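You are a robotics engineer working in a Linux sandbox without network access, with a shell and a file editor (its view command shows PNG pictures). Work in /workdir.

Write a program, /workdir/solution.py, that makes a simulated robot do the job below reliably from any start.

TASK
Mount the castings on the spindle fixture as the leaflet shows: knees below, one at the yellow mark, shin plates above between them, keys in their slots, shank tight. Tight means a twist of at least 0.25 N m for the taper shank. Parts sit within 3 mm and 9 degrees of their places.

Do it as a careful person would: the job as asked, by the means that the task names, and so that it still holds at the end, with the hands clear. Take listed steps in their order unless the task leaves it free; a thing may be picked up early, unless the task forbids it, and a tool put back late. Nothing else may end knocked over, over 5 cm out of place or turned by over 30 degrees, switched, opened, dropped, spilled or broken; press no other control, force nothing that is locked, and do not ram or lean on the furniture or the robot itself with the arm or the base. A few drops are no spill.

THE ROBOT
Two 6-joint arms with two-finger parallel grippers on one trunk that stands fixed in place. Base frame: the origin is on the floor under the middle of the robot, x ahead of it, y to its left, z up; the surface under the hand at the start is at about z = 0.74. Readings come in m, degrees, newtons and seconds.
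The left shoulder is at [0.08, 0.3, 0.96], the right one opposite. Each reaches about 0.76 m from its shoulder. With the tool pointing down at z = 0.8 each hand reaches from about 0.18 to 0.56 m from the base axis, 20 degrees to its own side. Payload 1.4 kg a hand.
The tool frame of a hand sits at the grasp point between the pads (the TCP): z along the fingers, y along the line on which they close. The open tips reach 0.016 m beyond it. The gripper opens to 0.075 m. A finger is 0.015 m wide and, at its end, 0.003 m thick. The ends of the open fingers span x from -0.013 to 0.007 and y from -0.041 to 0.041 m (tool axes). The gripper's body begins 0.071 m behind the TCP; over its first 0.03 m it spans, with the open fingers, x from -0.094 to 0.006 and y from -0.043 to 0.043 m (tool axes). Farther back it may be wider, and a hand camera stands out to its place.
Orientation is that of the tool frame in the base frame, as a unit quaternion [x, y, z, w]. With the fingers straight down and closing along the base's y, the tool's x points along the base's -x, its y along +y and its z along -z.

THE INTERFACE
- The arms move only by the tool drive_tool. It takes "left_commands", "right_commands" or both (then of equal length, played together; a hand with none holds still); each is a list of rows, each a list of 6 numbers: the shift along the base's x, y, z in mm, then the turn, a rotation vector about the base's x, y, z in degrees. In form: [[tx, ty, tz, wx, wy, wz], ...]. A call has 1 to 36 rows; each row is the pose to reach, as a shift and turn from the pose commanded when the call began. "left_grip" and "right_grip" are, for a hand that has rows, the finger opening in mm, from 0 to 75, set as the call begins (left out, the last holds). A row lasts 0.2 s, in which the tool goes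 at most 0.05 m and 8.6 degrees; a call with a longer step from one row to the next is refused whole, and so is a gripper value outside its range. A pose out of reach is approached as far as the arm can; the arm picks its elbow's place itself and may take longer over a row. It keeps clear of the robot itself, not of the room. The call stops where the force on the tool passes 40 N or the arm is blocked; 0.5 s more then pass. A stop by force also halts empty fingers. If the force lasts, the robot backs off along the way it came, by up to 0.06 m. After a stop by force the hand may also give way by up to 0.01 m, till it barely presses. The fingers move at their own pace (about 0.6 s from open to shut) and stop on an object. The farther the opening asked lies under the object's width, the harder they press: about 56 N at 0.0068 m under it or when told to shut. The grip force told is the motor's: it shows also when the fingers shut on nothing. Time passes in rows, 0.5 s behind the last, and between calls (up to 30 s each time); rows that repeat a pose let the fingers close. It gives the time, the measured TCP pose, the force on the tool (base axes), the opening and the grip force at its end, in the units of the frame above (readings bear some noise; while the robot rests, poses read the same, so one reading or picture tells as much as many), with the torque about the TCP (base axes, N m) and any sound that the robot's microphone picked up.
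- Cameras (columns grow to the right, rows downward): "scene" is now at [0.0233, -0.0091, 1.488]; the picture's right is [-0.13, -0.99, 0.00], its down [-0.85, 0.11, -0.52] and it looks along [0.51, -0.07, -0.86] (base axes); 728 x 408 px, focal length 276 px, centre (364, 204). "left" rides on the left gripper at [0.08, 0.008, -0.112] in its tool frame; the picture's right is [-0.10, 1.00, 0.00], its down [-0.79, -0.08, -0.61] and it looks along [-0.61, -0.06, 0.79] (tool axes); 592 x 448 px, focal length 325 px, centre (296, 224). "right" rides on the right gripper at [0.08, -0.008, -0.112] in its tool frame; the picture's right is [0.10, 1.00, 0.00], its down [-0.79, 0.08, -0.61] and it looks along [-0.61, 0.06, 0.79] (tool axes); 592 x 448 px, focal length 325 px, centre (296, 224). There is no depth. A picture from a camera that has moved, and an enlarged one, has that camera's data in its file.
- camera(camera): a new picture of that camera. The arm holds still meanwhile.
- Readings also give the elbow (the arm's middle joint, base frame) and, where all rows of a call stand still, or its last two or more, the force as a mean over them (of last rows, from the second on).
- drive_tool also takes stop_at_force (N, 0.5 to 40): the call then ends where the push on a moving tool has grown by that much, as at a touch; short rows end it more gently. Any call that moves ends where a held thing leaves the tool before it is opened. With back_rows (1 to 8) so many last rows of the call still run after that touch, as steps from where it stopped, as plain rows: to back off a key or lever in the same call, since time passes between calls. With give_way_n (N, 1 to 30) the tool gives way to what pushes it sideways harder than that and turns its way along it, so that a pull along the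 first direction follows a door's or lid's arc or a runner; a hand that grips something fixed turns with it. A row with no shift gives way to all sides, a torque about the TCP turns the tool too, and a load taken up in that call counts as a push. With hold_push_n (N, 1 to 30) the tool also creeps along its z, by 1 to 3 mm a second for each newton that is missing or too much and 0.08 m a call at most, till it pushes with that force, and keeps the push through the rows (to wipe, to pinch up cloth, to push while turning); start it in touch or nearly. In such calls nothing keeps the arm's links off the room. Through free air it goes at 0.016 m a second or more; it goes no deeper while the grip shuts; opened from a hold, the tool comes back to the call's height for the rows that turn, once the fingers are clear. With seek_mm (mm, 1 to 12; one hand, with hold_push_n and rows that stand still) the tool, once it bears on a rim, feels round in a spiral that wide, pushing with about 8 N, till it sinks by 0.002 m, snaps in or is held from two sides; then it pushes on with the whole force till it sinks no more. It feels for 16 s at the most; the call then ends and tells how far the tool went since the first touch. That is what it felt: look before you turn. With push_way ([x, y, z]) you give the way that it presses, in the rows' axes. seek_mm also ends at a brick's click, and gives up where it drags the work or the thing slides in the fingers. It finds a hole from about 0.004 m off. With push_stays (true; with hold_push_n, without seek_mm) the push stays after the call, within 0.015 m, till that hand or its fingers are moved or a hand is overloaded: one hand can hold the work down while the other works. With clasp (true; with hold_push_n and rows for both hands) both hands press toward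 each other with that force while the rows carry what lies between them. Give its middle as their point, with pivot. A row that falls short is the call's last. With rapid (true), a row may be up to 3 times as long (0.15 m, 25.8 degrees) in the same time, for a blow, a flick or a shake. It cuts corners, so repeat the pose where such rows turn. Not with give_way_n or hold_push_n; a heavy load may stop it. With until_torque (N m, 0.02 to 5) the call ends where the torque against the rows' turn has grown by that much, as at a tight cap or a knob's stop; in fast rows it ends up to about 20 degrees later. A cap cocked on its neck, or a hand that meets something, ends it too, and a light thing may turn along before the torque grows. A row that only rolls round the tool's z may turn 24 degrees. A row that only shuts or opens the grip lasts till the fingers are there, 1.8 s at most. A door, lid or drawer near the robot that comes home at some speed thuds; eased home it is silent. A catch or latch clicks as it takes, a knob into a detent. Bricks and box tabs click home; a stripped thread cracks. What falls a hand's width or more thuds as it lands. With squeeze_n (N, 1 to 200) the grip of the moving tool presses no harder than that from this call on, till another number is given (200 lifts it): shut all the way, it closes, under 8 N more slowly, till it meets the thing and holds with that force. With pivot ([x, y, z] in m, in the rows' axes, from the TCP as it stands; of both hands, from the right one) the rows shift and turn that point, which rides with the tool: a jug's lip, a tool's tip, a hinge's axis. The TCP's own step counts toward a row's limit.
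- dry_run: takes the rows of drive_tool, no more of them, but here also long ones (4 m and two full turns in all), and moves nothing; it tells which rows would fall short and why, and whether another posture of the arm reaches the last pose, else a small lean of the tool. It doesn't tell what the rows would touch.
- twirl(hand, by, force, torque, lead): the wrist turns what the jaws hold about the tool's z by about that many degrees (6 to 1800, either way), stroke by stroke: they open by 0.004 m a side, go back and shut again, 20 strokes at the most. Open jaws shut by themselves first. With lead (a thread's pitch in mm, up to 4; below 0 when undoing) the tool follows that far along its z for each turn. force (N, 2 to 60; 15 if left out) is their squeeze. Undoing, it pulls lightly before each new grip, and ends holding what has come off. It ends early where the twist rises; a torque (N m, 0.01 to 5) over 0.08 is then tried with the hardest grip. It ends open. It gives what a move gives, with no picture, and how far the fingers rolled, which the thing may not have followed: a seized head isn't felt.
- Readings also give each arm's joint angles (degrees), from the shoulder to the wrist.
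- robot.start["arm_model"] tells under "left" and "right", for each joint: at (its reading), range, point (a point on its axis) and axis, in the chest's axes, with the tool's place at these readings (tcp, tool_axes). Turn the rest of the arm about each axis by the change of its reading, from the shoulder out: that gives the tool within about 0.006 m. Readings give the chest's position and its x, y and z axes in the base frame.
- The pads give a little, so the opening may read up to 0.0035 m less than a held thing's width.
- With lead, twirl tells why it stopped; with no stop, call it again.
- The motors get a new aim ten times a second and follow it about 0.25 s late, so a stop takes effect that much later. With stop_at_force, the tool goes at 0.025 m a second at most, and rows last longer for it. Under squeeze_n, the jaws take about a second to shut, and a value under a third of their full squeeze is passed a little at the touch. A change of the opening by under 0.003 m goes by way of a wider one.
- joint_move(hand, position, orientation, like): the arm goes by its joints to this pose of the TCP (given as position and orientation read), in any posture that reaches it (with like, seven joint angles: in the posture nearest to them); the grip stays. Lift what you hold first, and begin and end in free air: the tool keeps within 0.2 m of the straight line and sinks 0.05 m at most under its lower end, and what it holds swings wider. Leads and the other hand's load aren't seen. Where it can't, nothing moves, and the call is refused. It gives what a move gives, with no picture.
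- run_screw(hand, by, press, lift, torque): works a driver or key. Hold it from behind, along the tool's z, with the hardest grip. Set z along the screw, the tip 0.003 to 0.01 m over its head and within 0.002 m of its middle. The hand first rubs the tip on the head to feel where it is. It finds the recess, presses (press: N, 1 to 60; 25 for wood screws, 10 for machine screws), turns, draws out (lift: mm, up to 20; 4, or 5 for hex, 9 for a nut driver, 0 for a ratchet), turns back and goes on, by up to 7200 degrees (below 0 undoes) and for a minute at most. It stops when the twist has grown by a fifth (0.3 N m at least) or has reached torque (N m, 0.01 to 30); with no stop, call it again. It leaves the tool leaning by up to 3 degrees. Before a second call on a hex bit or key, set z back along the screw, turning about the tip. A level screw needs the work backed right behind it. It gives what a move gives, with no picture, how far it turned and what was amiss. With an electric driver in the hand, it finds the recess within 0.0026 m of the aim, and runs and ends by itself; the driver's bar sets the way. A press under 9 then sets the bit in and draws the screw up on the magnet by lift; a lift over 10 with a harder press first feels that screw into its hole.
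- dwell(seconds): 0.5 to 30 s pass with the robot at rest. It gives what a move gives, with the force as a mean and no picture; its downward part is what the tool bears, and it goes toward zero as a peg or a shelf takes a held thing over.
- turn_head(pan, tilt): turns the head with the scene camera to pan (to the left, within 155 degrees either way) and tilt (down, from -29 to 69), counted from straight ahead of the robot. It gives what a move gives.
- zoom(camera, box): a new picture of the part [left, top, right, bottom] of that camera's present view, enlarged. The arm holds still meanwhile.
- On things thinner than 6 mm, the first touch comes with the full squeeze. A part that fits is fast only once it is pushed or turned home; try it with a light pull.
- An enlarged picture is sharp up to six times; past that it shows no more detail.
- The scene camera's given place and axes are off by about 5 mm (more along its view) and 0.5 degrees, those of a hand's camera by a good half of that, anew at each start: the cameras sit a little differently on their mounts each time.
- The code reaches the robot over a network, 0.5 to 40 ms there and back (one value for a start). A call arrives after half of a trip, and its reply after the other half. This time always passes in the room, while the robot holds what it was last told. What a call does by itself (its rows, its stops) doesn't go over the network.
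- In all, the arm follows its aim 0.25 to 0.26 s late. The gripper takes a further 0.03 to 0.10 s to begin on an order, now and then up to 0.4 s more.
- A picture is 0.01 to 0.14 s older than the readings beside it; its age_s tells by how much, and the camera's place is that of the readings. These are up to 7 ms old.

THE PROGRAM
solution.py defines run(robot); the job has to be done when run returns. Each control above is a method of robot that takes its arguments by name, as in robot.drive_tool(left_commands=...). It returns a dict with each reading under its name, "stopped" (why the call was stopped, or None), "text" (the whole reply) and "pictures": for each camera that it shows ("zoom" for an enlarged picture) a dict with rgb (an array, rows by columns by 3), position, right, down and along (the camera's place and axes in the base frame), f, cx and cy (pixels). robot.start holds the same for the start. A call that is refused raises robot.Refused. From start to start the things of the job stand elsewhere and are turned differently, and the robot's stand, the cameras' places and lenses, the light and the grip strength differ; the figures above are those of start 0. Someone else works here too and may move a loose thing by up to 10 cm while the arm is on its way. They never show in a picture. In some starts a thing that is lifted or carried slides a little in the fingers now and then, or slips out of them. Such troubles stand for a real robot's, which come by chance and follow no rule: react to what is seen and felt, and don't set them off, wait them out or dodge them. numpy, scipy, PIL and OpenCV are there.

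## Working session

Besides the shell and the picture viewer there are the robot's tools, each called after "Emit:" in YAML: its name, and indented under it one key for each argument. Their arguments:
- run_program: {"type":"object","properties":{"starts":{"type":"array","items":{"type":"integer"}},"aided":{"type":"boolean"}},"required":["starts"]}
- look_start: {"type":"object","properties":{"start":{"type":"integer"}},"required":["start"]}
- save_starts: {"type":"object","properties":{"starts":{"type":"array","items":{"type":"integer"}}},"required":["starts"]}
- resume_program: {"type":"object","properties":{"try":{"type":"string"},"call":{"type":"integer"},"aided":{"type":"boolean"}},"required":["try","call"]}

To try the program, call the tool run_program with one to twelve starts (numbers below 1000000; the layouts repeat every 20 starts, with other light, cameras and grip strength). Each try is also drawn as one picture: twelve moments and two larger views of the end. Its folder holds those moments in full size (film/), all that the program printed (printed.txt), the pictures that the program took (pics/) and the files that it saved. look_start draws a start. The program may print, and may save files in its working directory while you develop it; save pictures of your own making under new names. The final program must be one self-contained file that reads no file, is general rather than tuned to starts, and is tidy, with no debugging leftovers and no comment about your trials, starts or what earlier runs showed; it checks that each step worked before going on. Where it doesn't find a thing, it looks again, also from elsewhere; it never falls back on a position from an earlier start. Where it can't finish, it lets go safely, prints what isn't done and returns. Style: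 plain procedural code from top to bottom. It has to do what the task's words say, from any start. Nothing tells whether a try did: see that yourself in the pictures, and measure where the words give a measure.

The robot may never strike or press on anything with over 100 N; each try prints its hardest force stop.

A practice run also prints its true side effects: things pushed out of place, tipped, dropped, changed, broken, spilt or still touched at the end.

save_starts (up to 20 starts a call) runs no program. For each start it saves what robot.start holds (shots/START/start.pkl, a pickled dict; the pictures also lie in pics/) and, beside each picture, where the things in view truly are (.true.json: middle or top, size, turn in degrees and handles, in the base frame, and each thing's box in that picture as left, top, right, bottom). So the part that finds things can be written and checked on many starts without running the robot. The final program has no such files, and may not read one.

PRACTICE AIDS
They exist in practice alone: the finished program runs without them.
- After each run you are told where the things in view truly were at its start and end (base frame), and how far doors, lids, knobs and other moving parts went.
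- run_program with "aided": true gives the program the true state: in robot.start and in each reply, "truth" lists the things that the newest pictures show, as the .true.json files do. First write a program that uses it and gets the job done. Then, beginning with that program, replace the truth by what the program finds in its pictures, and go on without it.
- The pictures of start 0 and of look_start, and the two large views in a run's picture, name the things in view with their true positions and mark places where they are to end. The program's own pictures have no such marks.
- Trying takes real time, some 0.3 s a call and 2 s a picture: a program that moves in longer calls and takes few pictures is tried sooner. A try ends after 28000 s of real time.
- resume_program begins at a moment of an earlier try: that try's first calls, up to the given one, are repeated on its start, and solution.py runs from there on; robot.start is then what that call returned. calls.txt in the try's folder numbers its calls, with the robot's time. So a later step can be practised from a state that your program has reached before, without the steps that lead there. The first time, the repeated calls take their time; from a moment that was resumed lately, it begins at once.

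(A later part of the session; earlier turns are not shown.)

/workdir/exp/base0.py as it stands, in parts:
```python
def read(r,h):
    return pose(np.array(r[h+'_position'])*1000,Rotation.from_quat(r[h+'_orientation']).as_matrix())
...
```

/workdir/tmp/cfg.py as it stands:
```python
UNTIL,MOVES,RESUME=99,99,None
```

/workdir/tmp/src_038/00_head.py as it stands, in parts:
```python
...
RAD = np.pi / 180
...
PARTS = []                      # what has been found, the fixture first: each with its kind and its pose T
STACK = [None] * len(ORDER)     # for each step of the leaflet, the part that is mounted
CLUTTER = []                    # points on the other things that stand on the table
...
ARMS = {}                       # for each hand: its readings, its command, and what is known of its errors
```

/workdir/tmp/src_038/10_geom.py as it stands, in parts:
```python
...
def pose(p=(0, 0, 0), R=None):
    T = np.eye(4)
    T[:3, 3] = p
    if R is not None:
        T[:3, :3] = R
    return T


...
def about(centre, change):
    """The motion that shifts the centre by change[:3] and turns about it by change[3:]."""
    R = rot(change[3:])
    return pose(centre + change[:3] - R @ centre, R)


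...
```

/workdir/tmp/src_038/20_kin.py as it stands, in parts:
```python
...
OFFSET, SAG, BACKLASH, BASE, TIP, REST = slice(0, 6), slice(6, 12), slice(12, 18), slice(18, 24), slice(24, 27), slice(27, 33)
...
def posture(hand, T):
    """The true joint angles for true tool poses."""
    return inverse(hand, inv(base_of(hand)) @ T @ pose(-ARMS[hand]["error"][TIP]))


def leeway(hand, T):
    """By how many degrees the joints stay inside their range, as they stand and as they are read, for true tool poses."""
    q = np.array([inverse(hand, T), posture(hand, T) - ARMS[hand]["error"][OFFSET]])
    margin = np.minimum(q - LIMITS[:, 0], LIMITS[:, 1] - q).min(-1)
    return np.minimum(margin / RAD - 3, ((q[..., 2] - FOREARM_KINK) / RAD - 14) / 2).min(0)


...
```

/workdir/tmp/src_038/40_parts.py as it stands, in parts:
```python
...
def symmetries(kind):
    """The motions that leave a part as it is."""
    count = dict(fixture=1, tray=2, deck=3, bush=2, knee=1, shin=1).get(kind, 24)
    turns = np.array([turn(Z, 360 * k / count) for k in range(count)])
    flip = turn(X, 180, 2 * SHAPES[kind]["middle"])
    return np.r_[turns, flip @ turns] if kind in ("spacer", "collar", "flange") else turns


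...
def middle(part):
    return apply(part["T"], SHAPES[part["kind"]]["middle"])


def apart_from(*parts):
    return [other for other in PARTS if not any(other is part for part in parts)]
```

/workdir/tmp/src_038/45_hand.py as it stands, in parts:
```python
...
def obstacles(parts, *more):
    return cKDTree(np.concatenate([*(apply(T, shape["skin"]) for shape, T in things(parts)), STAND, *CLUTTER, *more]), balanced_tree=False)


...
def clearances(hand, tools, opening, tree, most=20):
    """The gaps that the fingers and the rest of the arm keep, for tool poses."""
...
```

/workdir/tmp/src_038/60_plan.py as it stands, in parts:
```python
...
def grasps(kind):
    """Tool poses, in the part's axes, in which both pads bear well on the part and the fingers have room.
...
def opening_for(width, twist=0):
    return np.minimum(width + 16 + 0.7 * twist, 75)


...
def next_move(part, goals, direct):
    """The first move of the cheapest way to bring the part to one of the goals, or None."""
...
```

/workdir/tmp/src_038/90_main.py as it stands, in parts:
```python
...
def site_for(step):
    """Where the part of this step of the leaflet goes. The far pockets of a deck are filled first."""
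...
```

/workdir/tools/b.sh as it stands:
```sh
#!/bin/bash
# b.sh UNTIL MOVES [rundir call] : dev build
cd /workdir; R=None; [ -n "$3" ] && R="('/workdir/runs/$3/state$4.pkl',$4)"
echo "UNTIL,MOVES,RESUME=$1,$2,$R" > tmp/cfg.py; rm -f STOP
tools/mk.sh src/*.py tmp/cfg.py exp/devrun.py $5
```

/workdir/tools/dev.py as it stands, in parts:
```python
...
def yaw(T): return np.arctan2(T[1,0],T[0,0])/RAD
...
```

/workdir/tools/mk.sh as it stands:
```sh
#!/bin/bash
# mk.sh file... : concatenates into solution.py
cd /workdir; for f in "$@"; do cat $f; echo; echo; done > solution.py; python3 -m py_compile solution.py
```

Emit:
run_program:
  starts: [1000,2021,3042,4063,5084,6105,7126,8147,9168,10189,11210,12231]

```text
start 1000: the program ran to its end; ended at 1380 s after 805 calls; force stops 0; side effects: none; picture: runs/038_start1000/film.png
truly, at the start (base frame, m): star deck middle [0.568, -0.209, 0.752], turned -88.0 degrees; socket bush middle [0.307, -0.024, 0.757], turned -69.0 degrees; small knee casting middle [0.55, 0.271, 0.78], turned -33.0 degrees; socket bush middle [0.606, 0.016, 0.757], turned 54.0 degrees; small knee casting middle [0.592, 0.23, 0.781], turned -89.0 degrees; socket bush middle [0.393, -0.11, 0.757], turned 143.0 degrees; small knee casting middle [0.592, 0.144, 0.781], turned -83.0 degrees; star deck middle [0.624, -0.462, 0.752], turned 99.0 degrees; socket bush middle [0.434, 0.271, 0.757], turned -43.0 degrees; small shin plate middle [0.511, 0.314, 0.77], turned -99.0 degrees; socket bush middle [0.48, 0.055, 0.757], turned 52.0 degrees; small shin plate middle [0.511, 0.229, 0.77], turned -80.0 degrees; socket bush middle [0.395, -0.17, 0.757], turned 162.0 degrees; small shin plate middle [0.512, 0.144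, 0.77], turned -83.0 degrees; spacer tube middle [0.317, -0.126, 0.772], turned -148.0 degrees; collar middle [0.423, -0.252, 0.751], turned -154.0 degrees
truly, at the end (base frame, m): star deck middle [0.492, -0.111, 0.872], turned -30.0 degrees; socket bush middle [0.43, -0.1, 0.791], turned -89.0 degrees; small knee casting middle [0.429, -0.101, 0.819], turned -89.0 degrees; socket bush middle [0.464, -0.041, 0.881], turned 30.0 degrees; small knee casting middle [0.532, -0.16, 0.819], turned 30.0 degrees; small knee casting middle [0.531, -0.039, 0.819], turned 151.0 degrees; star deck middle [0.505, -0.088, 0.782], turned 150.0 degrees; socket bush middle [0.465, -0.159, 0.881], turned -30.0 degrees; small shin plate middle [0.568, -0.1, 0.898], turned 91.0 degrees; socket bush middle [0.567, -0.1, 0.881], turned 90.0 degrees; small shin plate middle [0.464, -0.04, 0.898], turned -149.0 degrees; socket bush middle [0.533, -0.158, 0.791], turned -149.0 degrees; small shin plate middle [0.465, -0.16, 0.898], turned -30.0 degrees; spacer tube middle [0.497, -0.1, 0.827], turned -134.0 degrees; collar middle [0.498, -0.1, 0.896], turned -127.0 degrees; rack flange middle [0.498, -0.1, 0.912], turned 13.0 degrees
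Done: all parts are mounted and the shank is tight.

start 2021: the program ran to its end; ended at 1407 s after 795 calls; force stops 0; side effects: none; picture: runs/038_start2021/film.png
truly, at the start (base frame, m): star deck middle [0.482, -0.109, 0.752], turned -100.0 degrees; socket bush middle [0.369, 0.384, 0.757], turned 72.0 degrees; small knee casting middle [0.616, 0.451, 0.781], turned -96.0 degrees; socket bush middle [0.347, 0.116, 0.757], turned 82.0 degrees; small knee casting middle [0.632, 0.352, 0.781], turned -95.0 degrees; socket bush middle [0.377, 0.017, 0.757], turned -122.0 degrees; small knee casting middle [0.624, 0.28, 0.781], turned -80.0 degrees; star deck middle [0.626, -0.354, 0.752], turned -22.0 degrees; socket bush middle [0.42, 0.375, 0.757], turned 64.0 degrees; small shin plate middle [0.536, 0.447, 0.77], turned -96.0 degrees; socket bush middle [0.401, 0.465, 0.757], turned 98.0 degrees; small shin plate middle [0.54, 0.362, 0.77], turned -88.0 degrees; socket bush middle [0.301, 0.203, 0.757], turned 49.0 degrees; small shin plate middle [0.543, 0.277, 0.77], turned -80.0 degrees; spacer tube middle [0.643, 0.094, 0.772], turned -169.0 degrees; collar middle [0.366, -0.298, 0.751], turned -24.0 degrees
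truly, at the end (base frame, m): star deck middle [0.484, 0.05, 0.782], turned -90.0 degrees; socket bush middle [0.566, 0.05, 0.881], turned 89.0 degrees; small knee casting middle [0.428, 0.049, 0.819], turned -90.0 degrees; socket bush middle [0.463, -0.008, 0.881], turned 149.0 degrees; small knee casting middle [0.532, -0.01, 0.819], turned 29.0 degrees; socket bush middle [0.532, -0.009, 0.791], turned -150.0 degrees; small knee casting middle [0.533, 0.11, 0.819], turned 150.0 degrees; star deck middle [0.511, 0.05, 0.872], turned 89.0 degrees; socket bush middle [0.532, 0.109, 0.791], turned -30.0 degrees; small shin plate middle [0.568, 0.049, 0.898], turned 89.0 degrees; socket bush middle [0.429, 0.049, 0.791], turned 90.0 degrees; small shin plate middle [0.464, 0.111, 0.898], turned -150.0 degrees; socket bush middle [0.465, 0.11, 0.881], turned 29.0 degrees; small shin plate middle [0.462, -0.01, 0.898], turned -30.0 degrees; spacer tube middle [0.499, 0.049, 0.827], turned -143.0 degrees; collar middle [0.498, 0.049, 0.896], turned 20.0 degrees
Done: all parts are mounted and the shank is tight.

start 3042: the program ran to its end; ended at 919 s after 476 calls; force stops 0; side effects: none; picture: runs/038_start3042/film.png
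truly, at the start (base frame, m): star deck middle [0.547, -0.297, 0.752], turned -31.0 degrees; socket bush middle [0.471, 0.176, 0.757], turned -132.0 degrees; small knee casting middle [0.637, 0.265, 0.781], turned -99.0 degrees; socket bush middle [0.364, -0.012, 0.757], turned 127.0 degrees; small knee casting middle [0.599, 0.193, 0.77], turned -69.0 degrees; socket bush middle [0.383, -0.22, 0.757], turned 99.0 degrees; small knee casting middle [0.637, 0.095, 0.781], turned -83.0 degrees; star deck middle [0.555, -0.504, 0.752], turned 3.0 degrees; socket bush middle [0.391, 0.198, 0.757], turned 155.0 degrees; small shin plate middle [0.557, 0.265, 0.77], turned -99.0 degrees; socket bush middle [0.759, 0.165, 0.757], turned -177.0 degrees; small shin plate middle [0.556, 0.179, 0.77], turned -80.0 degrees; socket bush middle [0.406, 0.255, 0.757], turned 101.0 degrees; small shin plate middle [0.557, 0.095, 0.77], turned -83.0 degrees; spacer tube middle [0.376, -0.118, 0.772], turned -50.0 degrees; rack flange middle [0.387, -0.394, 0.745], turned -29.0 degrees
truly, at the end (base frame, m): star deck middle [0.535, -0.1, 0.782], turned -90.0 degrees; socket bush middle [0.583, -0.159, 0.791], turned -150.0 degrees; small knee casting middle [0.583, -0.04, 0.819], turned 150.0 degrees; small knee casting middle [0.479, -0.1, 0.819], turned -90.0 degrees; small knee casting middle [0.584, -0.159, 0.819], turned 30.0 degrees; star deck middle [0.561, -0.1, 0.872], turned 91.0 degrees; socket bush middle [0.616, -0.099, 0.881], turned 91.0 degrees; small shin plate middle [0.472, 0.259, 0.77], turned -83.0 degrees; socket bush middle [0.759, 0.165, 0.757], turned -177.0 degrees; small shin plate middle [0.492, 0.176, 0.77], turned -65.0 degrees; socket bush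 middle [0.514, -0.041, 0.881], turned 30.0 degrees; small shin plate middle [0.512, 0.094, 0.77], turned -73.0 degrees; spacer tube middle [0.548, -0.1, 0.827], turned -46.0 degrees; collar middle [0.404, -0.6, 0.751], turned -84.0 degrees; rack flange middle [0.387, -0.394, 0.745], turned -29.0 degrees; taper shank middle [0.413, -0.488, 0.765], turned -89.0 degrees
Not mounted: bush, shin, shin, shin, collar, flange, shank
Not done: the shank isn't tight.

start 4063: the program ran to its end; ended at 1342 s after 770 calls; force stops 0; side effects: none; picture: runs/038_start4063/film.png
truly, at the start (base frame, m): star deck middle [0.524, -0.187, 0.752], turned 2.0 degrees; socket bush middle [0.313, 0.105, 0.757], turned 24.0 degrees; small knee casting middle [0.585, 0.395, 0.781], turned -99.0 degrees; socket bush middle [0.736, 0.272, 0.757], turned -166.0 degrees; small knee casting middle [0.585, 0.31, 0.781], turned -91.0 degrees; socket bush middle [0.601, 0.038, 0.757], turned 180.0 degrees; small knee casting middle [0.586, 0.225, 0.781], turned -83.0 degrees; star deck middle [0.6, -0.405, 0.752], turned -146.0 degrees; socket bush middle [0.353, 0.15, 0.757], turned 164.0 degrees; small shin plate middle [0.504, 0.394, 0.77], turned -99.0 degrees; socket bush middle [0.338, 0.03, 0.757], turned -114.0 degrees; small shin plate middle [0.505, 0.309, 0.77], turned -91.0 degrees; socket bush middle [0.333, -0.018, 0.757], turned -84.0 degrees; small shin plate middle [0.493, 0.2, 0.77], turned -153.0 degrees; spacer tube middle [0.652, -0.25, 0.772], turned 131.0 degrees; collar middle [0.377, -0.12, 0.751], turned 34.0 degrees
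truly, at the end (base frame, m): star deck middle [0.505, -0.011, 0.782], turned 30.0 degrees; socket bush middle [0.566, 0.001, 0.881], turned 90.0 degrees; small knee casting middle [0.532, 0.06, 0.819], turned 150.0 degrees; socket bush middle [0.464, 0.059, 0.881], turned -150.0 degrees; small knee casting middle [0.533, -0.059, 0.819], turned 29.0 degrees; socket bush middle [0.464, -0.059, 0.881], turned 151.0 degrees; small knee casting middle [0.428, 0.0, 0.819], turned -89.0 degrees; star deck middle [0.491, -0.011, 0.872], turned -30.0 degrees; socket bush middle [0.531, 0.059, 0.791], turned 150.0 degrees; small shin plate middle [0.463, 0.061, 0.898], turned -150.0 degrees; socket bush middle [0.533, -0.058, 0.791], turned -150.0 degrees; small shin plate middle [0.463, -0.06, 0.898], turned -26.0 degrees; socket bush middle [0.43, 0.0, 0.791], turned -89.0 degrees; small shin plate middle [0.567, 0.001, 0.898], turned 91.0 degrees; spacer tube middle [0.498, 0.0, 0.827], turned 156.0 degrees; collar middle [0.497, 0.0, 0.896], turned 49.0 degrees
Done: all parts are mounted and the shank is tight.

start 5084: the program ran to its end; ended at 1214 s after 728 calls; force stops 0; side effects: none; picture: runs/038_start5084/film.png
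truly, at the start (base frame, m): star deck middle [0.561, -0.109, 0.752], turned 113.0 degrees; socket bush middle [0.338, 0.226, 0.757], turned 147.0 degrees; small knee casting middle [0.578, 0.501, 0.781], turned -103.0 degrees; socket bush middle [0.44, 0.251, 0.757], turned 64.0 degrees; socket bush middle [0.382, 0.057, 0.757], turned -53.0 degrees; small knee casting middle [0.566, 0.331, 0.781], turned -87.0 degrees; star deck middle [0.6, -0.381, 0.752], turned 38.0 degrees; socket bush middle [0.334, 0.357, 0.757], turned -37.0 degrees; small shin plate middle [0.498, 0.507, 0.77], turned -103.0 degrees; socket bush middle [0.315, 0.161, 0.757], turned -54.0 degrees; small shin plate middle [0.492, 0.422, 0.77], turned -95.0 degrees; socket bush middle [0.541, 0.249, 0.757], turned 48.0 degrees; small shin plate middle [0.486, 0.337, 0.77], turned -87.0 degrees; spacer tube middle [0.62, 0.184, 0.772], turned -144.0 degrees; collar middle [0.384, -0.208, 0.751], turned 81.0 degrees; rack flange middle [0.366, -0.318, 0.745], turned -103.0 degrees
truly, at the end (base frame, m): star deck middle [0.504, 0.088, 0.782], turned 29.0 degrees; socket bush middle [0.43, 0.101, 0.791], turned 89.0 degrees; small knee casting middle [0.429, 0.101, 0.819], turned -90.0 degrees; socket bush middle [0.531, 0.041, 0.791], turned 29.0 degrees; small knee casting middle [0.534, 0.16, 0.819], turned 150.0 degrees; socket bush middle [0.533, 0.158, 0.791], turned -30.0 degrees; small knee casting middle [0.532, 0.04, 0.819], turned 29.0 degrees; star deck middle [0.511, 0.1, 0.872], turned 89.0 degrees; socket bush middle [0.463, 0.042, 0.881], turned -31.0 degrees; small shin plate middle [0.568, 0.099, 0.898], turned 88.0 degrees; socket bush middle [0.464, 0.16, 0.881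], turned 29.0 degrees; small shin plate middle [0.462, 0.041, 0.898], turned -30.0 degrees; socket bush middle [0.566, 0.099, 0.881], turned 89.0 degrees; small shin plate middle [0.463, 0.161, 0.898], turned -152.0 degrees; spacer tube middle [0.499, 0.1, 0.827], turned -99.0 degrees; collar middle [0.498, 0.1, 0.896], turned 112.0 degrees
Done: all parts are mounted and the shank is tight.

start 6105: the program ran to its end; ended at 1557 s after 875 calls; force stops 0; side effects: none; picture: runs/038_start6105/film.png
truly, at the start (base frame, m): star deck middle [0.503, -0.275, 0.752], turned -23.0 degrees; socket bush middle [0.275, 0.339, 0.757], turned 156.0 degrees; small knee casting middle [0.575, 0.195, 0.781], turned -106.0 degrees; socket bush middle [0.348, -0.11, 0.757], turned -92.0 degrees; small knee casting middle [0.564, 0.11, 0.781], turned -98.0 degrees; socket bush middle [0.321, 0.083, 0.757], turned -122.0 degrees; small knee casting middle [0.455, 0.007, 0.781], turned -18.0 degrees; star deck middle [0.495, -0.459, 0.752], turned -180.0 degrees; socket bush middle [0.318, -0.052, 0.757], turned 11.0 degrees; small shin plate middle [0.495, 0.205, 0.77], turned -106.0 degrees; socket bush middle [0.373, 0.369, 0.757], turned 46.0 degrees; small shin plate middle [0.484, 0.12, 0.77], turned -98.0 degrees; socket bush middle [0.339, -0.166, 0.757], turned -129.0 degrees; small shin plate middle [0.474, 0.037, 0.77], turned -110.0 degrees; spacer tube middle [0.26, -0.167, 0.772], turned 139.0 degrees; rack flange middle [0.298, -0.412, 0.745], turned 96.0 degrees
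truly, at the end (base frame, m): star deck middle [0.435, -0.1, 0.782], turned -90.0 degrees; socket bush middle [0.38, -0.099, 0.791], turned 90.0 degrees; small knee casting middle [0.379, -0.099, 0.819], turned -90.0 degrees; socket bush middle [0.482, -0.042, 0.791], turned -30.0 degrees; small knee casting middle [0.483, -0.041, 0.819], turned 149.0 degrees; socket bush middle [0.516, -0.101, 0.881], turned -90.0 degrees; small knee casting middle [0.482, -0.161, 0.819], turned 30.0 degrees; star deck middle [0.442, -0.089, 0.872], turned -150.0 degrees; socket bush middle [0.414, -0.041, 0.881], turned 30.0 degrees; small shin plate middle [0.414, -0.04, 0.898], turned -149.0 degrees; socket bush middle [0.414, -0.158, 0.881], turned -30.0 degrees; small shin plate middle [0.413, -0.159, 0.898], turned -31.0 degrees; socket bush middle [0.482, -0.16, 0.791], turned -150.0 degrees; small shin plate middle [0.518, -0.101, 0.898], turned 90.0 degrees; spacer tube middle [0.448, -0.101, 0.827], turned 156.0 degrees; collar middle [0.448, -0.1, 0.896], turned -174.0 degrees
Done: all parts are mounted and the shank is tight.

start 7126: the program ran to its end; ended at 1383 s after 768 calls; force stops 0; side effects: none; picture: runs/038_start7126/film.png
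truly, at the start (base frame, m): star deck middle [0.603, -0.284, 0.752], turned -119.0 degrees; socket bush middle [0.373, 0.331, 0.757], turned -179.0 degrees; small knee casting middle [0.577, 0.357, 0.781], turned -92.0 degrees; socket bush middle [0.569, 0.049, 0.757], turned -103.0 degrees; small knee casting middle [0.588, 0.273, 0.781], turned -84.0 degrees; socket bush middle [0.368, 0.179, 0.757], turned -107.0 degrees; small knee casting middle [0.598, 0.188, 0.781], turned -76.0 degrees; star deck middle [0.502, -0.536, 0.752], turned 33.0 degrees; socket bush middle [0.419, 0.282, 0.757], turned 130.0 degrees; small shin plate middle [0.498, 0.348, 0.77], turned -92.0 degrees; socket bush middle [0.3, 0.089, 0.757], turned 159.0 degrees; small shin plate middle [0.508, 0.263, 0.77], turned -84.0 degrees; socket bush middle [0.311, 0.037, 0.757], turned 177.0 degrees; small shin plate middle [0.518, 0.178, 0.77], turned -76.0 degrees; spacer tube middle [0.464, -0.305, 0.772], turned -174.0 degrees; collar middle [0.356, -0.422, 0.751], turned -173.0 degrees
truly, at the end (base frame, m): star deck middle [0.485, -0.05, 0.782], turned -89.0 degrees; socket bush middle [0.532, 0.009, 0.791], turned 151.0 degrees; small knee casting middle [0.533, 0.01, 0.819], turned 151.0 degrees; socket bush middle [0.533, -0.109, 0.791], turned -150.0 degrees; small knee casting middle [0.429, -0.05, 0.819], turned -89.0 degrees; socket bush middle [0.464, 0.009, 0.881], turned -150.0 degrees; small knee casting middle [0.534, -0.11, 0.819], turned 31.0 degrees; star deck middle [0.511, -0.05, 0.872], turned 91.0 degrees; socket bush middle [0.465, -0.11, 0.881], turned 151.0 degrees; small shin plate middle [0.567, -0.048, 0.898], turned 91.0 degrees; socket bush middle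 [0.43, -0.051, 0.791], turned 90.0 degrees; small shin plate middle [0.462, 0.01, 0.898], turned -149.0 degrees; socket bush middle [0.566, -0.049, 0.881], turned 91.0 degrees; small shin plate middle [0.465, -0.111, 0.898], turned -29.0 degrees; spacer tube middle [0.499, -0.05, 0.827], turned -143.0 degrees; collar middle [0.498, -0.051, 0.896], turned -112.0 degrees
Done: all parts are mounted and the shank is tight.

start 8147: the program ran to its end; ended at 1781 s after 926 calls; force stops 0; side effects: none; picture: runs/038_start8147/film.png
truly, at the start (base frame, m): star deck middle [0.651, -0.331, 0.752], turned -7.0 degrees; socket bush middle [0.357, 0.079, 0.757], turned -83.0 degrees; small knee casting middle [0.579, 0.268, 0.781], turned -95.0 degrees; socket bush middle [0.385, 0.162, 0.757], turned -157.0 degrees; small knee casting middle [0.585, 0.183, 0.781], turned -87.0 degrees; socket bush middle [0.435, -0.041, 0.757], turned -31.0 degrees; small knee casting middle [0.604, 0.108, 0.781], turned -38.0 degrees; star deck middle [0.622, -0.542, 0.752], turned -11.0 degrees; socket bush middle [0.416, 0.207, 0.757], turned -31.0 degrees; small shin plate middle [0.499, 0.263, 0.77], turned -95.0 degrees; socket bush middle [0.414, -0.142, 0.757], turned 176.0 degrees; small shin plate middle [0.505, 0.178, 0.77], turned -87.0 degrees; socket bush middle [0.38, -0.103, 0.757], turned -26.0 degrees; small shin plate middle [0.526, 0.073, 0.77], turned 95.0 degrees; spacer tube middle [0.499, -0.045, 0.772], turned 24.0 degrees; collar middle [0.472, -0.521, 0.751], turned -20.0 degrees
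truly, at the end (base frame, m): star deck middle [0.555, -0.161, 0.782], turned 30.0 degrees; socket bush middle [0.514, -0.091, 0.881], turned -149.0 degrees; small knee casting middle [0.582, -0.09, 0.819], turned 151.0 degrees; socket bush middle [0.582, -0.209, 0.791], turned -150.0 degrees; small knee casting middle [0.583, -0.21, 0.819], turned 30.0 degrees; small knee casting middle [0.479, -0.15, 0.819], turned -89.0 degrees; star deck middle [0.561, -0.15, 0.872], turned 90.0 degrees; socket bush middle [0.617, -0.149, 0.881], turned -90.0 degrees; small shin plate middle [0.514, -0.209, 0.898], turned -30.0 degrees; socket bush middle [0.514, -0.208, 0.881], turned 150.0 degrees; small shin plate middle [0.618, -0.15, 0.898], turned 91.0 degrees; socket bush middle [0.48, -0.15, 0.791], turned -90.0 degrees; small shin plate middle [0.513, -0.09, 0.898], turned -149.0 degrees; spacer tube middle [0.548, -0.15, 0.827], turned 36.0 degrees; collar middle [0.549, -0.151, 0.896], turned 39.0 degrees; rack flange middle [0.549, -0.15, 0.912], turned -15.0 degrees
Done: all parts are mounted and the shank is tight.

start 9168: the program ran to its end; ended at 1387 s after 801 calls; force stops 0; side effects: none; picture: runs/038_start9168/film.png
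truly, at the start (base frame, m): star deck middle [0.551, -0.25, 0.752], turned -101.0 degrees; socket bush middle [0.354, 0.388, 0.757], turned 38.0 degrees; small knee casting middle [0.564, 0.357, 0.781], turned -109.0 degrees; socket bush middle [0.371, 0.034, 0.757], turned 34.0 degrees; small knee casting middle [0.549, 0.273, 0.781], turned -101.0 degrees; socket bush middle [0.638, -0.015, 0.757], turned -110.0 degrees; small knee casting middle [0.534, 0.189, 0.781], turned -93.0 degrees; star deck middle [0.416, -0.455, 0.752], turned 174.0 degrees; socket bush middle [0.428, 0.497, 0.757], turned -18.0 degrees; small shin plate middle [0.465, 0.361, 0.77], turned 158.0 degrees; socket bush middle [0.307, 0.085, 0.757], turned 121.0 degrees; small shin plate middle [0.47, 0.287, 0.77], turned -101.0 degrees; socket bush middle [0.615, 0.081, 0.757], turned -121.0 degrees; small shin plate middle [0.455, 0.203, 0.77], turned -93.0 degrees; spacer tube middle [0.585, -0.1, 0.772], turned 176.0 degrees; collar middle [0.378, -0.11, 0.751], turned 155.0 degrees
truly, at the end (base frame, m): star deck middle [0.485, 0.0, 0.782], turned -90.0 degrees; socket bush middle [0.465, -0.06, 0.881], turned -29.0 degrees; small knee casting middle [0.533, 0.061, 0.819], turned 150.0 degrees; socket bush middle [0.532, 0.06, 0.791], turned -30.0 degrees; small knee casting middle [0.533, -0.059, 0.819], turned 29.0 degrees; socket bush middle [0.43, 0.001, 0.791], turned -90.0 degrees; small knee casting middle [0.429, 0.001, 0.819], turned -90.0 degrees; star deck middle [0.491, 0.011, 0.872], turned -149.0 degrees; socket bush middle [0.566, 0.0, 0.881], turned -89.0 degrees; small shin plate middle [0.568, 0.0, 0.898], turned 92.0 degrees; socket bush middle [0.463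, 0.058, 0.881], turned -149.0 degrees; small shin plate middle [0.464, -0.06, 0.898], turned -28.0 degrees; socket bush middle [0.532, -0.058, 0.791], turned -150.0 degrees; small shin plate middle [0.462, 0.058, 0.898], turned -149.0 degrees; spacer tube middle [0.497, -0.001, 0.827], turned 145.0 degrees; collar middle [0.498, 0.0, 0.896], turned 153.0 degrees
Done: all parts are mounted and the shank is tight.

start 10189: the program ran to its end; ended at 1284 s after 751 calls; force stops 0; side effects: none; picture: runs/038_start10189/film.png
truly, at the start (base frame, m): star deck middle [0.484, -0.276, 0.752], turned 0.0 degrees; socket bush middle [0.394, 0.114, 0.757], turned 167.0 degrees; small knee casting middle [0.649, 0.261, 0.781], turned -104.0 degrees; socket bush middle [0.481, 0.286, 0.757], turned -150.0 degrees; small knee casting middle [0.641, 0.176, 0.781], turned -96.0 degrees; socket bush middle [0.349, 0.065, 0.757], turned 68.0 degrees; small knee casting middle [0.634, 0.091, 0.781], turned -88.0 degrees; star deck middle [0.494, -0.52, 0.752], turned 55.0 degrees; socket bush middle [0.35, 0.263, 0.757], turned -11.0 degrees; small shin plate middle [0.572, 0.291, 0.77], turned 65.0 degrees; socket bush middle [0.48, 0.17, 0.757], turned -88.0 degrees; small shin plate middle [0.561, 0.182, 0.77], turned -96.0 degrees; socket bush middle [0.45, 0.216, 0.757], turned -33.0 degrees; small shin plate middle [0.554, 0.098, 0.77], turned -88.0 degrees; spacer tube middle [0.605, -0.006, 0.772], turned 169.0 degrees; collar middle [0.339, -0.254, 0.751], turned -103.0 degrees
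truly, at the end (base frame, m): star deck middle [0.511, -0.05, 0.872], turned 90.0 degrees; socket bush middle [0.532, 0.009, 0.791], turned 149.0 degrees; small knee casting middle [0.534, 0.01, 0.819], turned 148.0 degrees; socket bush middle [0.464, -0.109, 0.881], turned 150.0 degrees; small knee casting middle [0.533, -0.11, 0.819], turned 28.0 degrees; socket bush middle [0.531, -0.109, 0.791], turned 29.0 degrees; small knee casting middle [0.429, -0.048, 0.819], turned -92.0 degrees; star deck middle [0.504, -0.061, 0.782], turned 29.0 degrees; socket bush middle [0.566, -0.05, 0.881], turned -90.0 degrees; small shin plate middle [0.568, -0.049, 0.898], turned 90.0 degrees; socket bush middle [0.464, 0.008, 0.881], turned -150.0 degrees; small shin plate middle [0.463, 0.009, 0.898], turned -150.0 degrees; socket bush middle [0.43, -0.049, 0.791], turned -91.0 degrees; small shin plate middle [0.464, -0.111, 0.898], turned -30.0 degrees; spacer tube middle [0.498, -0.049, 0.827], turned 113.0 degrees; collar middle [0.497, -0.05, 0.896], turned -90.0 degrees
Done: all parts are mounted and the shank is tight.

start 11210: the program ran to its end; ended at 1380 s after 775 calls; force stops 0; side effects: none; picture: runs/038_start11210/film.png
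truly, at the start (base frame, m): star deck middle [0.475, -0.261, 0.752], turned -123.0 degrees; socket bush middle [0.336, -0.024, 0.757], turned 10.0 degrees; small knee casting middle [0.615, 0.235, 0.781], turned -104.0 degrees; socket bush middle [0.383, 0.265, 0.757], turned -61.0 degrees; small knee casting middle [0.608, 0.15, 0.781], turned -96.0 degrees; socket bush middle [0.648, -0.015, 0.757], turned 65.0 degrees; small knee casting middle [0.601, 0.065, 0.781], turned -88.0 degrees; star deck middle [0.486, -0.491, 0.752], turned 70.0 degrees; socket bush middle [0.431, 0.374, 0.757], turned -130.0 degrees; small shin plate middle [0.535, 0.241, 0.77], turned -104.0 degrees; socket bush middle [0.409, 0.143, 0.757], turned 178.0 degrees; small shin plate middle [0.528, 0.156, 0.77], turned -96.0 degrees; socket bush middle [0.386, -0.04, 0.757], turned -35.0 degrees; small shin plate middle [0.521, 0.071, 0.77], turned -88.0 degrees; spacer tube middle [0.299, -0.2, 0.772], turned -88.0 degrees; collar middle [0.31, -0.356, 0.751], turned -126.0 degrees
truly, at the end (base frame, m): star deck middle [0.505, -0.088, 0.782], turned 149.0 degrees; socket bush middle [0.566, -0.1, 0.881], turned -90.0 degrees; small knee casting middle [0.429, -0.099, 0.819], turned -91.0 degrees; socket bush middle [0.464, -0.041, 0.881], turned -150.0 degrees; small knee casting middle [0.534, -0.041, 0.819], turned 148.0 degrees; socket bush middle [0.533, -0.041, 0.791], turned -31.0 degrees; small knee casting middle [0.532, -0.161, 0.819], turned 29.0 degrees; star deck middle [0.491, -0.088, 0.872], turned -150.0 degrees; socket bush middle [0.464, -0.159, 0.881], turned 151.0 degrees; small shin plate middle [0.568, -0.099, 0.898], turned 90.0 degrees; socket bush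 middle [0.43, -0.099, 0.791], turned 89.0 degrees; small shin plate middle [0.464, -0.04, 0.898], turned -150.0 degrees; socket bush middle [0.531, -0.16, 0.791], turned 29.0 degrees; small shin plate middle [0.464, -0.16, 0.898], turned -28.0 degrees; spacer tube middle [0.498, -0.1, 0.827], turned -68.0 degrees; collar middle [0.498, -0.1, 0.896], turned -36.0 degrees
Done: all parts are mounted and the shank is tight.

start 12231: the program ran to its end; ended at 1488 s after 851 calls; force stops 0; side effects: none; picture: runs/038_start12231/film.png
truly, at the start (base frame, m): star deck middle [0.607, -0.239, 0.752], turned 156.0 degrees; socket bush middle [0.463, 0.152, 0.757], turned -133.0 degrees; small knee casting middle [0.657, 0.318, 0.781], turned -103.0 degrees; socket bush middle [0.549, 0.44, 0.757], turned 109.0 degrees; small knee casting middle [0.651, 0.233, 0.781], turned -95.0 degrees; socket bush middle [0.521, 0.056, 0.757], turned 1.0 degrees; small knee casting middle [0.646, 0.148, 0.781], turned -87.0 degrees; star deck middle [0.541, -0.481, 0.752], turned 26.0 degrees; socket bush middle [0.409, 0.121, 0.757], turned -50.0 degrees; small shin plate middle [0.576, 0.323, 0.77], turned -103.0 degrees; socket bush middle [0.352, 0.343, 0.757], turned -75.0 degrees; small shin plate middle [0.571, 0.238, 0.77], turned -95.0 degrees; socket bush middle [0.36, 0.044, 0.757], turned 37.0 degrees; small shin plate middle [0.547, 0.137, 0.77], turned 32.0 degrees; spacer tube middle [0.439, -0.118, 0.772], turned 121.0 degrees; collar middle [0.373, -0.349, 0.751], turned 109.0 degrees
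truly, at the end (base frame, m): star deck middle [0.555, -0.038, 0.782], turned 150.0 degrees; socket bush middle [0.616, -0.05, 0.881], turned 91.0 degrees; small knee casting middle [0.581, -0.111, 0.819], turned 29.0 degrees; socket bush middle [0.514, 0.009, 0.881], turned 31.0 degrees; small knee casting middle [0.583, 0.011, 0.819], turned 149.0 degrees; socket bush middle [0.582, 0.01, 0.791], turned -30.0 degrees; small knee casting middle [0.479, -0.05, 0.819], turned -90.0 degrees; star deck middle [0.561, -0.05, 0.872], turned 90.0 degrees; socket bush middle [0.48, -0.05, 0.791], turned -90.0 degrees; small shin plate middle [0.515, -0.11, 0.898], turned -28.0 degrees; socket bush middle [0.515, -0.109, 0.881], turned -30.0 degrees; small shin plate middle [0.513, 0.01, 0.898], turned -149.0 degrees; socket bush middle [0.582, -0.109, 0.791], turned 30.0 degrees; small shin plate middle [0.617, -0.05, 0.898], turned 92.0 degrees; spacer tube middle [0.549, -0.05, 0.827], turned 127.0 degrees; collar middle [0.548, -0.05, 0.896], turned 154.0 degrees
Done: all parts are mounted and the shank is tight.
```

View /workdir/runs/038_start3042/film.png

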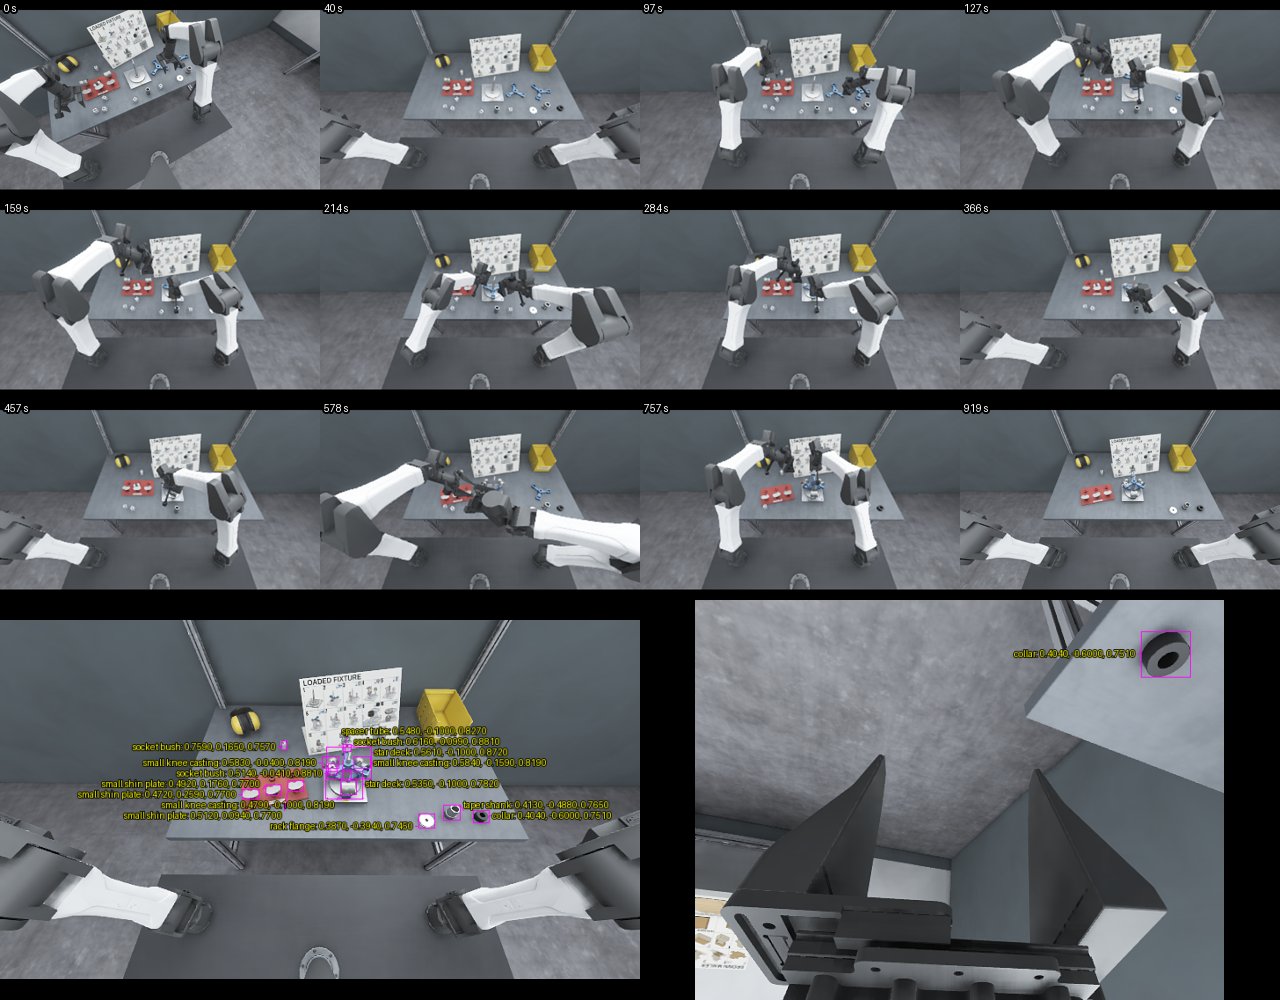

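```bash
cd /workdir; awk '$1>=395{printf "%s:%s:%s ", $1, int($2), substr($4,1,1)}' runs/038_start3042/calls.txt; echo; ls runs/038_start3042/pics | grep png | tail -62 | tr '\n' ' '; grep -h "MOVE.* bush" runs/037_start162/log.txt runs/035_start122/log.txt | cut -c1-110
```

```text
395:756:z 396:756:z 397:758:d 398:759:d 399:760:d 400:761:d 401:767:d 402:768:d 403:774:d 404:775:d 405:780:d 406:782:d 407:787:d 408:788:d 409:788:z 410:788:z 411:789:d 412:790:d 413:791:d 414:792:d 415:798:d 416:799:d 417:801:d 418:802:d 419:802:z 420:802:z 421:807:d 422:807:z 423:809:d 424:810:d 425:812:d 426:817:d 427:822:d 428:826:d 429:827:d 430:827:z 431:827:z 432:829:d 433:830:d 434:831:d 435:832:d 436:833:d 437:839:d 438:840:d 439:841:d 440:843:d 441:843:z 442:843:z 443:850:d 444:855:d 445:855:z 446:855:z 447:855:z 448:855:z 449:855:z 450:855:z 451:861:d 452:861:z 453:861:z 454:864:d 455:864:z 456:864:z 457:867:d 458:867:z 459:867:z 460:887:d 461:887:z 462:887:z 463:887:z 464:887:z 465:887:z 466:887:z 467:893:d 468:893:z 469:893:z 470:896:d 471:896:z 472:896:z 473:899:d 474:899:z 475:899:z 476:918:d 
336_zoom.png 337_zoom.png 346_zoom.png 347_zoom.png 349_zoom.png 350_zoom.png 356_zoom.png 357_zoom.png 359_zoom.png 360_zoom.png 362_zoom.png 368_zoom.png 369_zoom.png 387_zoom.png 388_zoom.png 390_zoom.png 399_zoom.png 400_zoom.png 413_zoom.png 414_zoom.png 418_zoom.png 419_zoom.png 420_zoom.png 421_zoom.png 422_zoom.png 423_zoom.png 426_zoom.png 438_zoom.png 439_zoom.png 452_zoom.png 453_zoom.png 463_zoom.png 464_zoom.png 466_zoom.png 474_zoom.png 475_zoom.png 486_zoom.png 487_zoom.png 490_zoom.png 491_zoom.png 492_zoom.png 493_zoom.png 494_zoom.png 495_zoom.png 497_zoom.png 498_zoom.png 500_zoom.png 501_zoom.png 503_zoom.png 504_zoom.png 507_zoom.png 508_zoom.png 509_zoom.png 510_zoom.png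 511_zoom.png 512_zoom.png 514_zoom.png 515_zoom.png 517_zoom.png 518_zoom.png 520_zoom.png 521_zoom.png 68 148 MOVE 1 bush r goal 0.22 19.0 [466.9 173. 756.7] tilt 55.0
90 197 MOVE 2 bush l goal 0.25 19.0 [360.4 -16.5 756.6] tilt 45.09
114 240 MOVE 3 bush r goal 0.24 24.0 [386.6 195.2 756.6] tilt 44.79
345 662 MOVE 9 bush r goal 0.48 24.0 [ 381.1 -225.9 756.7] tilt 40.0
368 697 MOVE 10 bush l goal 0.72 19.0 [401.3 252.1 756.6] tilt 55.0
391 735 MOVE 11 bush l stop 12.21 19.0 [756.2 163.1 757.1] tilt 55.0
407 765 MOVE 11 bush r goal 0.52 19.0 [404.6 120.2 756.9] tilt 50.1
102 233 MOVE 1 bush r goal 0.22 19.0 [467.3 174.3 756.9] tilt 55.0
128 287 MOVE 2 bush l goal 0.25 19.0 [358.9 -15.8 756.7] tilt 45.07
150 324 MOVE 3 bush r goal 0.25 24.0 [386.9 197.1 756.7] tilt 44.95
388 768 MOVE 9 bush r goal 0.48 24.0 [ 378. -226.3 756.7] tilt 40.0
408 801 MOVE 10 bush l goal 0.71 19.0 [402.1 254.4 756.7] tilt 55.11
430 844 MOVE 11 bush l stop 13.5 19.0 [757.5 162.6 757.1] tilt 55.0
446 876 MOVE 11 bush r goal 0.42 19.0 [413. 122.3 757.4] tilt 55.01
```

```bash
cd /workdir; tools/b.sh 99 2 "" ""; cat tmp/plan.py | head -30
```

```text
exec(open('/workdir/tools/dev.py').read())
from multiprocessing import Pool
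for h in HANDS: ARMS[h]=dict(error=np.zeros(33))
def f(n):
    _,P,C=pickle.load(open(f'tmp/lay{n}.pkl','rb')); PARTS[:]=P; CLUTTER[:]=[C]; STACK[:]=[None]*18; out=n+':'; t=time.time()
    if missing('knee') and os.path.exists(f'tmp/knee{n}.pkl'): PARTS.append(pickle.load(open(f'tmp/knee{n}.pkl','rb')))
    for _ in range(40):
        if all(STACK): break
        step=STACK.index(None); site=site_for(step); kind=ORDER[step]; m=best_move(kind,site)
        if m is None: out+=' NONE '+kind; break
        goal=m['site'] is site
        if not goal or m['cost']>3 or m['part']['T'][2,2]<.9:
            out+=' | %d%s %s%s %.1f w%.0f tilt%.0f>%.0f %s'%(step,m['part']['kind'][:3],'>'.join(g['hand'][0] for g in m['grips']),'',m['cost'],m['grips'][0]['width'],np.arccos(-(m['grips'][0]['T']@m['grips'][0]['G'])[2,2])/RAD,np.arccos(-(m['end']@m['grips'][-1]['G'])[2,2])/RAD,'goal' if goal else (m['site']['support'] or dict(kind='table'))['kind'])
        m['part']['T']=m['end']
        if goal: m['part']['mounted']=True; STACK[step]=m['part']; m['part']['T']=site['T']
    return out+' (%.0fs)'%(time.time()-t)
for o in Pool(2).imap(f,sys.argv[1:]): print(o)
```

Emit:
run_program:
  starts: [3042]
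  aided: true

```text
start 3042: the program ran to its end; ended at 220 s after 98 calls; force stops 0; side effects: none; picture: runs/039_start3042/film.png
truly, at the start (base frame, m): star deck middle [0.547, -0.297, 0.752], turned -31.0 degrees; socket bush middle [0.471, 0.176, 0.757], turned -132.0 degrees; small knee casting middle [0.637, 0.265, 0.781], turned -99.0 degrees; socket bush middle [0.364, -0.012, 0.757], turned 127.0 degrees; small knee casting middle [0.599, 0.193, 0.77], turned -69.0 degrees; socket bush middle [0.383, -0.22, 0.757], turned 99.0 degrees; small knee casting middle [0.637, 0.095, 0.781], turned -83.0 degrees; star deck middle [0.555, -0.504, 0.752], turned 3.0 degrees; socket bush middle [0.391, 0.198, 0.757], turned 155.0 degrees; small shin plate middle [0.557, 0.265, 0.77], turned -99.0 degrees; socket bush middle [0.759, 0.165, 0.757], turned -177.0 degrees; small shin plate middle [0.556, 0.179, 0.77], turned -80.0 degrees; socket bush middle [0.406, 0.255, 0.757], turned 101.0 degrees; small shin plate middle [0.557, 0.095, 0.77], turned -83.0 degrees; spacer tube middle [0.376, -0.118, 0.772], turned -50.0 degrees; rack flange middle [0.387, -0.394, 0.745], turned -29.0 degrees
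truly, at the end (base frame, m): star deck middle [0.555, -0.112, 0.782], turned 30.0 degrees; socket bush middle [0.471, 0.176, 0.757], turned -132.0 degrees; small knee casting middle [0.637, 0.265, 0.781], turned -99.0 degrees; socket bush middle [0.582, -0.041, 0.791], turned 151.0 degrees; small knee casting middle [0.599, 0.193, 0.77], turned -69.0 degrees; socket bush middle [0.383, -0.22, 0.757], turned 99.0 degrees; small knee casting middle [0.637, 0.095, 0.781], turned -83.0 degrees; star deck middle [0.555, -0.504, 0.752], turned 3.0 degrees; socket bush middle [0.391, 0.198, 0.757], turned 155.0 degrees; small shin plate middle [0.557, 0.265, 0.77], turned -99.0 degrees; socket bush middle [0.759, 0.165, 0.757], turned -177.0 degrees; small shin plate middle [0.556, 0.179, 0.77], turned -80.0 degrees; socket bush middle [0.406, 0.255, 0.757], turned 101.0 degrees; small shin plate middle [0.557, 0.095, 0.77], turned -83.0 degrees; spacer tube middle [0.376, -0.118, 0.772], turned -50.0 degrees; rack flange middle [0.387, -0.394, 0.745], turned -29.0 degrees
stack 2
```

```bash
cd /workdir; ls runs/039_start3042/state*; cat > tmp/t51.py <<'E'
exec(open('/workdir/tools/dev.py').read())
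def load(f):
    P,C,A,S,_=pickle.load(open(f,'rb')); PARTS[:]=P; CLUTTER[:]=C; ARMS.update(A); STACK[:]=S
for f in sorted(glob.glob('runs/039_start3042/state*'))+['runs/037_start162/state391.pkl','runs/035_start122/state430.pkl']:
    load(f); p=max((p for p in PARTS if p['kind']=='bush'),key=lambda p:middle(p)[0])
    e=ARMS['left']['error']; print(f,middle(p),yaw(p['T']),'base',e[BASE]/(1,1,1,RAD,RAD,RAD),'off',e[OFFSET]/RAD)
    G,w,c,most,up=grasps('bush'); tree=obstacles(apart_from(p)); rows=[]
    for tw in (0,-12,12):
      for S in symmetries('bush'):
        T=about(middle(p),np.r_[0,0,0,0,0,tw*RAD])@p['T']@S; tools=T@G
        lw=np.minimum(leeway('left',tools),leeway('left',pose(45*Z)@tools)); fi,bo=clearances('left',tools,opening_for(w),tree)
        rows+=[(lw[k],tw,w[k],c[k],np.arccos(-tools[k,2,2])/RAD,tools[k,2,0],tools[k,2,3],fi[k],bo[k],up[k],posture('left',tools[k])/RAD) for k in range(len(G)) if fi[k]>1.5 and bo[k]>0 and abs(tw)<=most[k]]
    for r in sorted(rows,key=lambda r:-r[0])[:5]: print('   ',np.array(r[:-1]),r[-1].round())
    m=next_move(p,[site_for(1)] if STACK[0] else [],False); print('  move',m and m['cost'])
E
timeout 300 python3 -u tmp/t51.py | head -50
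```

```text
runs/039_start3042/state32.pkl
runs/039_start3042/state68.pkl
runs/039_start3042/state98.pkl
runs/039_start3042/state32.pkl [774.83 166.08 757.21] 92.78645422737276 base [17.94 -1.73  1.51  0.25 -0.83  0.  ] off [ 1.12  0.5  -0.27  1.04  3.46 -1.83]
    [  3.87 -12.    19.     3.    60.11  -0.87 773.68  20.     1.39   1.  ] [11. 76. 50. -6. 92.  1.]
    [  1.05 -12.    19.     4.    60.11  -0.87 776.45  20.     0.78   1.  ] [11. 77. 47. -4. 92.  1.]
    [  0.11   0.    19.     3.    60.11  -0.87 773.68  20.     0.28   1.  ] [ 14.  78.  46.  -3. 104.   9.]
    [ -1.97 -12.    19.     3.    57.61  -0.84 774.32  20.     1.41   1.  ] [11. 78. 45.  0. 92.  1.]
    [ -3.64 -12.    19.     0.    60.11  -0.87 769.96  20.     0.99   1.  ] [11. 80. 44. -3. 92.  1.]
  move None
runs/039_start3042/state68.pkl [774.83 166.08 757.21] 92.78645422737276 base [17.79 -1.49  1.62  0.3  -0.9   0.  ] off [ 1.14  0.51 -0.26  1.11  3.4  -1.82]
    [  3.87 -12.    19.     3.    60.11  -0.87 773.68  20.     1.39   1.  ] [11. 76. 51. -6. 92.  1.]
    [  1.05 -12.    19.     4.    60.11  -0.87 776.45  20.     0.78   1.  ] [11. 77. 47. -4. 92.  1.]
    [  0.11   0.    19.     3.    60.11  -0.87 773.68  20.     0.28   1.  ] [ 14.  78.  46.  -3. 104.   9.]
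    [ -1.97 -12.    19.     3.    57.61  -0.84 774.32  20.     1.41   1.  ] [11. 78. 45.  0. 92.  1.]
    [ -3.64 -12.    19.     0.    60.11  -0.87 769.96  20.     0.99   1.  ] [11. 80. 44. -3. 92.  1.]
  move None
runs/039_start3042/state98.pkl [774.83 166.08 757.21] 92.78645422737276 base [17.65 -1.18  0.32  0.39 -0.89  0.  ] off [ 1.16  0.38 -0.21  1.43  3.37 -1.7 ]
    [  3.87 -12.    19.     3.    60.11  -0.87 773.68  20.     1.39   1.  ] [11. 76. 50. -6. 92.  1.]
    [  1.05 -12.    19.     4.    60.11  -0.87 776.45  20.     0.78   1.  ] [11. 77. 47. -4. 92.  1.]
    [  0.11   0.    19.     3.    60.11  -0.87 773.68  20.     0.28   1.  ] [ 14.  78.  46.  -2. 104.   9.]
    [ -1.97 -12.    19.     3.    57.61  -0.84 774.32  20.     1.41   1.  ] [11. 78. 45.  1. 92.  1.]
    [ -3.64 -12.    19.     0.    60.11  -0.87 769.96  20.     0.99   1.  ] [11. 80. 44. -3. 92.  1.]
  move None
runs/037_start162/state391.pkl [756.21 163.13 757.14] 93.2282515355144 base [-1.75 -9.77 -2.43  0.15 -1.51  0.  ] off [ 0.73  1.22 -0.41  1.01  3.38 -1.76]
    [ 11.39 -12.    19.     3.    60.06  -0.87 773.62  20.     0.42   1.  ] [11. 77. 50. -5. 92.  1.]
    [  9.84 -12.    19.     4.    60.06  -0.87 776.39  20.     1.5    1.  ] [11. 78. 47. -4. 92.  1.]
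    [  9.32   0.    19.     3.    60.06  -0.87 773.62  20.     0.61   1.  ] [ 14.  78.  46.  -2. 104.   9.]
    [  8.48 -12.    19.     3.    57.56  -0.84 774.26  20.     4.24   1.  ] [11. 78. 45.  1. 92.  1.]
    [  8.13 -12.    19.     0.    60.06  -0.87 769.89  20.     1.22   1.  ] [11. 80. 44. -2. 92.  1.]
  move None
runs/035_start122/state430.pkl [757.54 162.58 757.11] 93.10339260864122 base [-0.62 -7.24  1.86  0.19 -1.16  0.  ] off [ 1.07  1.5  -0.22  0.56  3.5  -2.04]
    [ 11.05 -12.    19.     3.    60.1   -0.87 773.58  20.     1.11   1.  ] [11. 77. 50. -6. 92.  1.]
    [  9.5  -12.    19.     4.    60.1   -0.87 776.35  20.     0.68   1.  ] [11. 78. 47. -4. 92.  1.]
    [  8.76   0.    19.     3.    60.1   -0.87 773.58  20.     0.36   1.  ] [ 14.  79.  46.  -2. 105.   9.]
    [  8.24 -12.    19.     3.    57.6   -0.84 774.22  20.     2.05   1.  ] [11. 78. 45.  0. 92.  1.]
    [  7.76 -12.    19.     0.    60.1   -0.87 769.86  20.     0.88   1.  ] [11. 80. 44. -3. 92.  1.]
  move None
```

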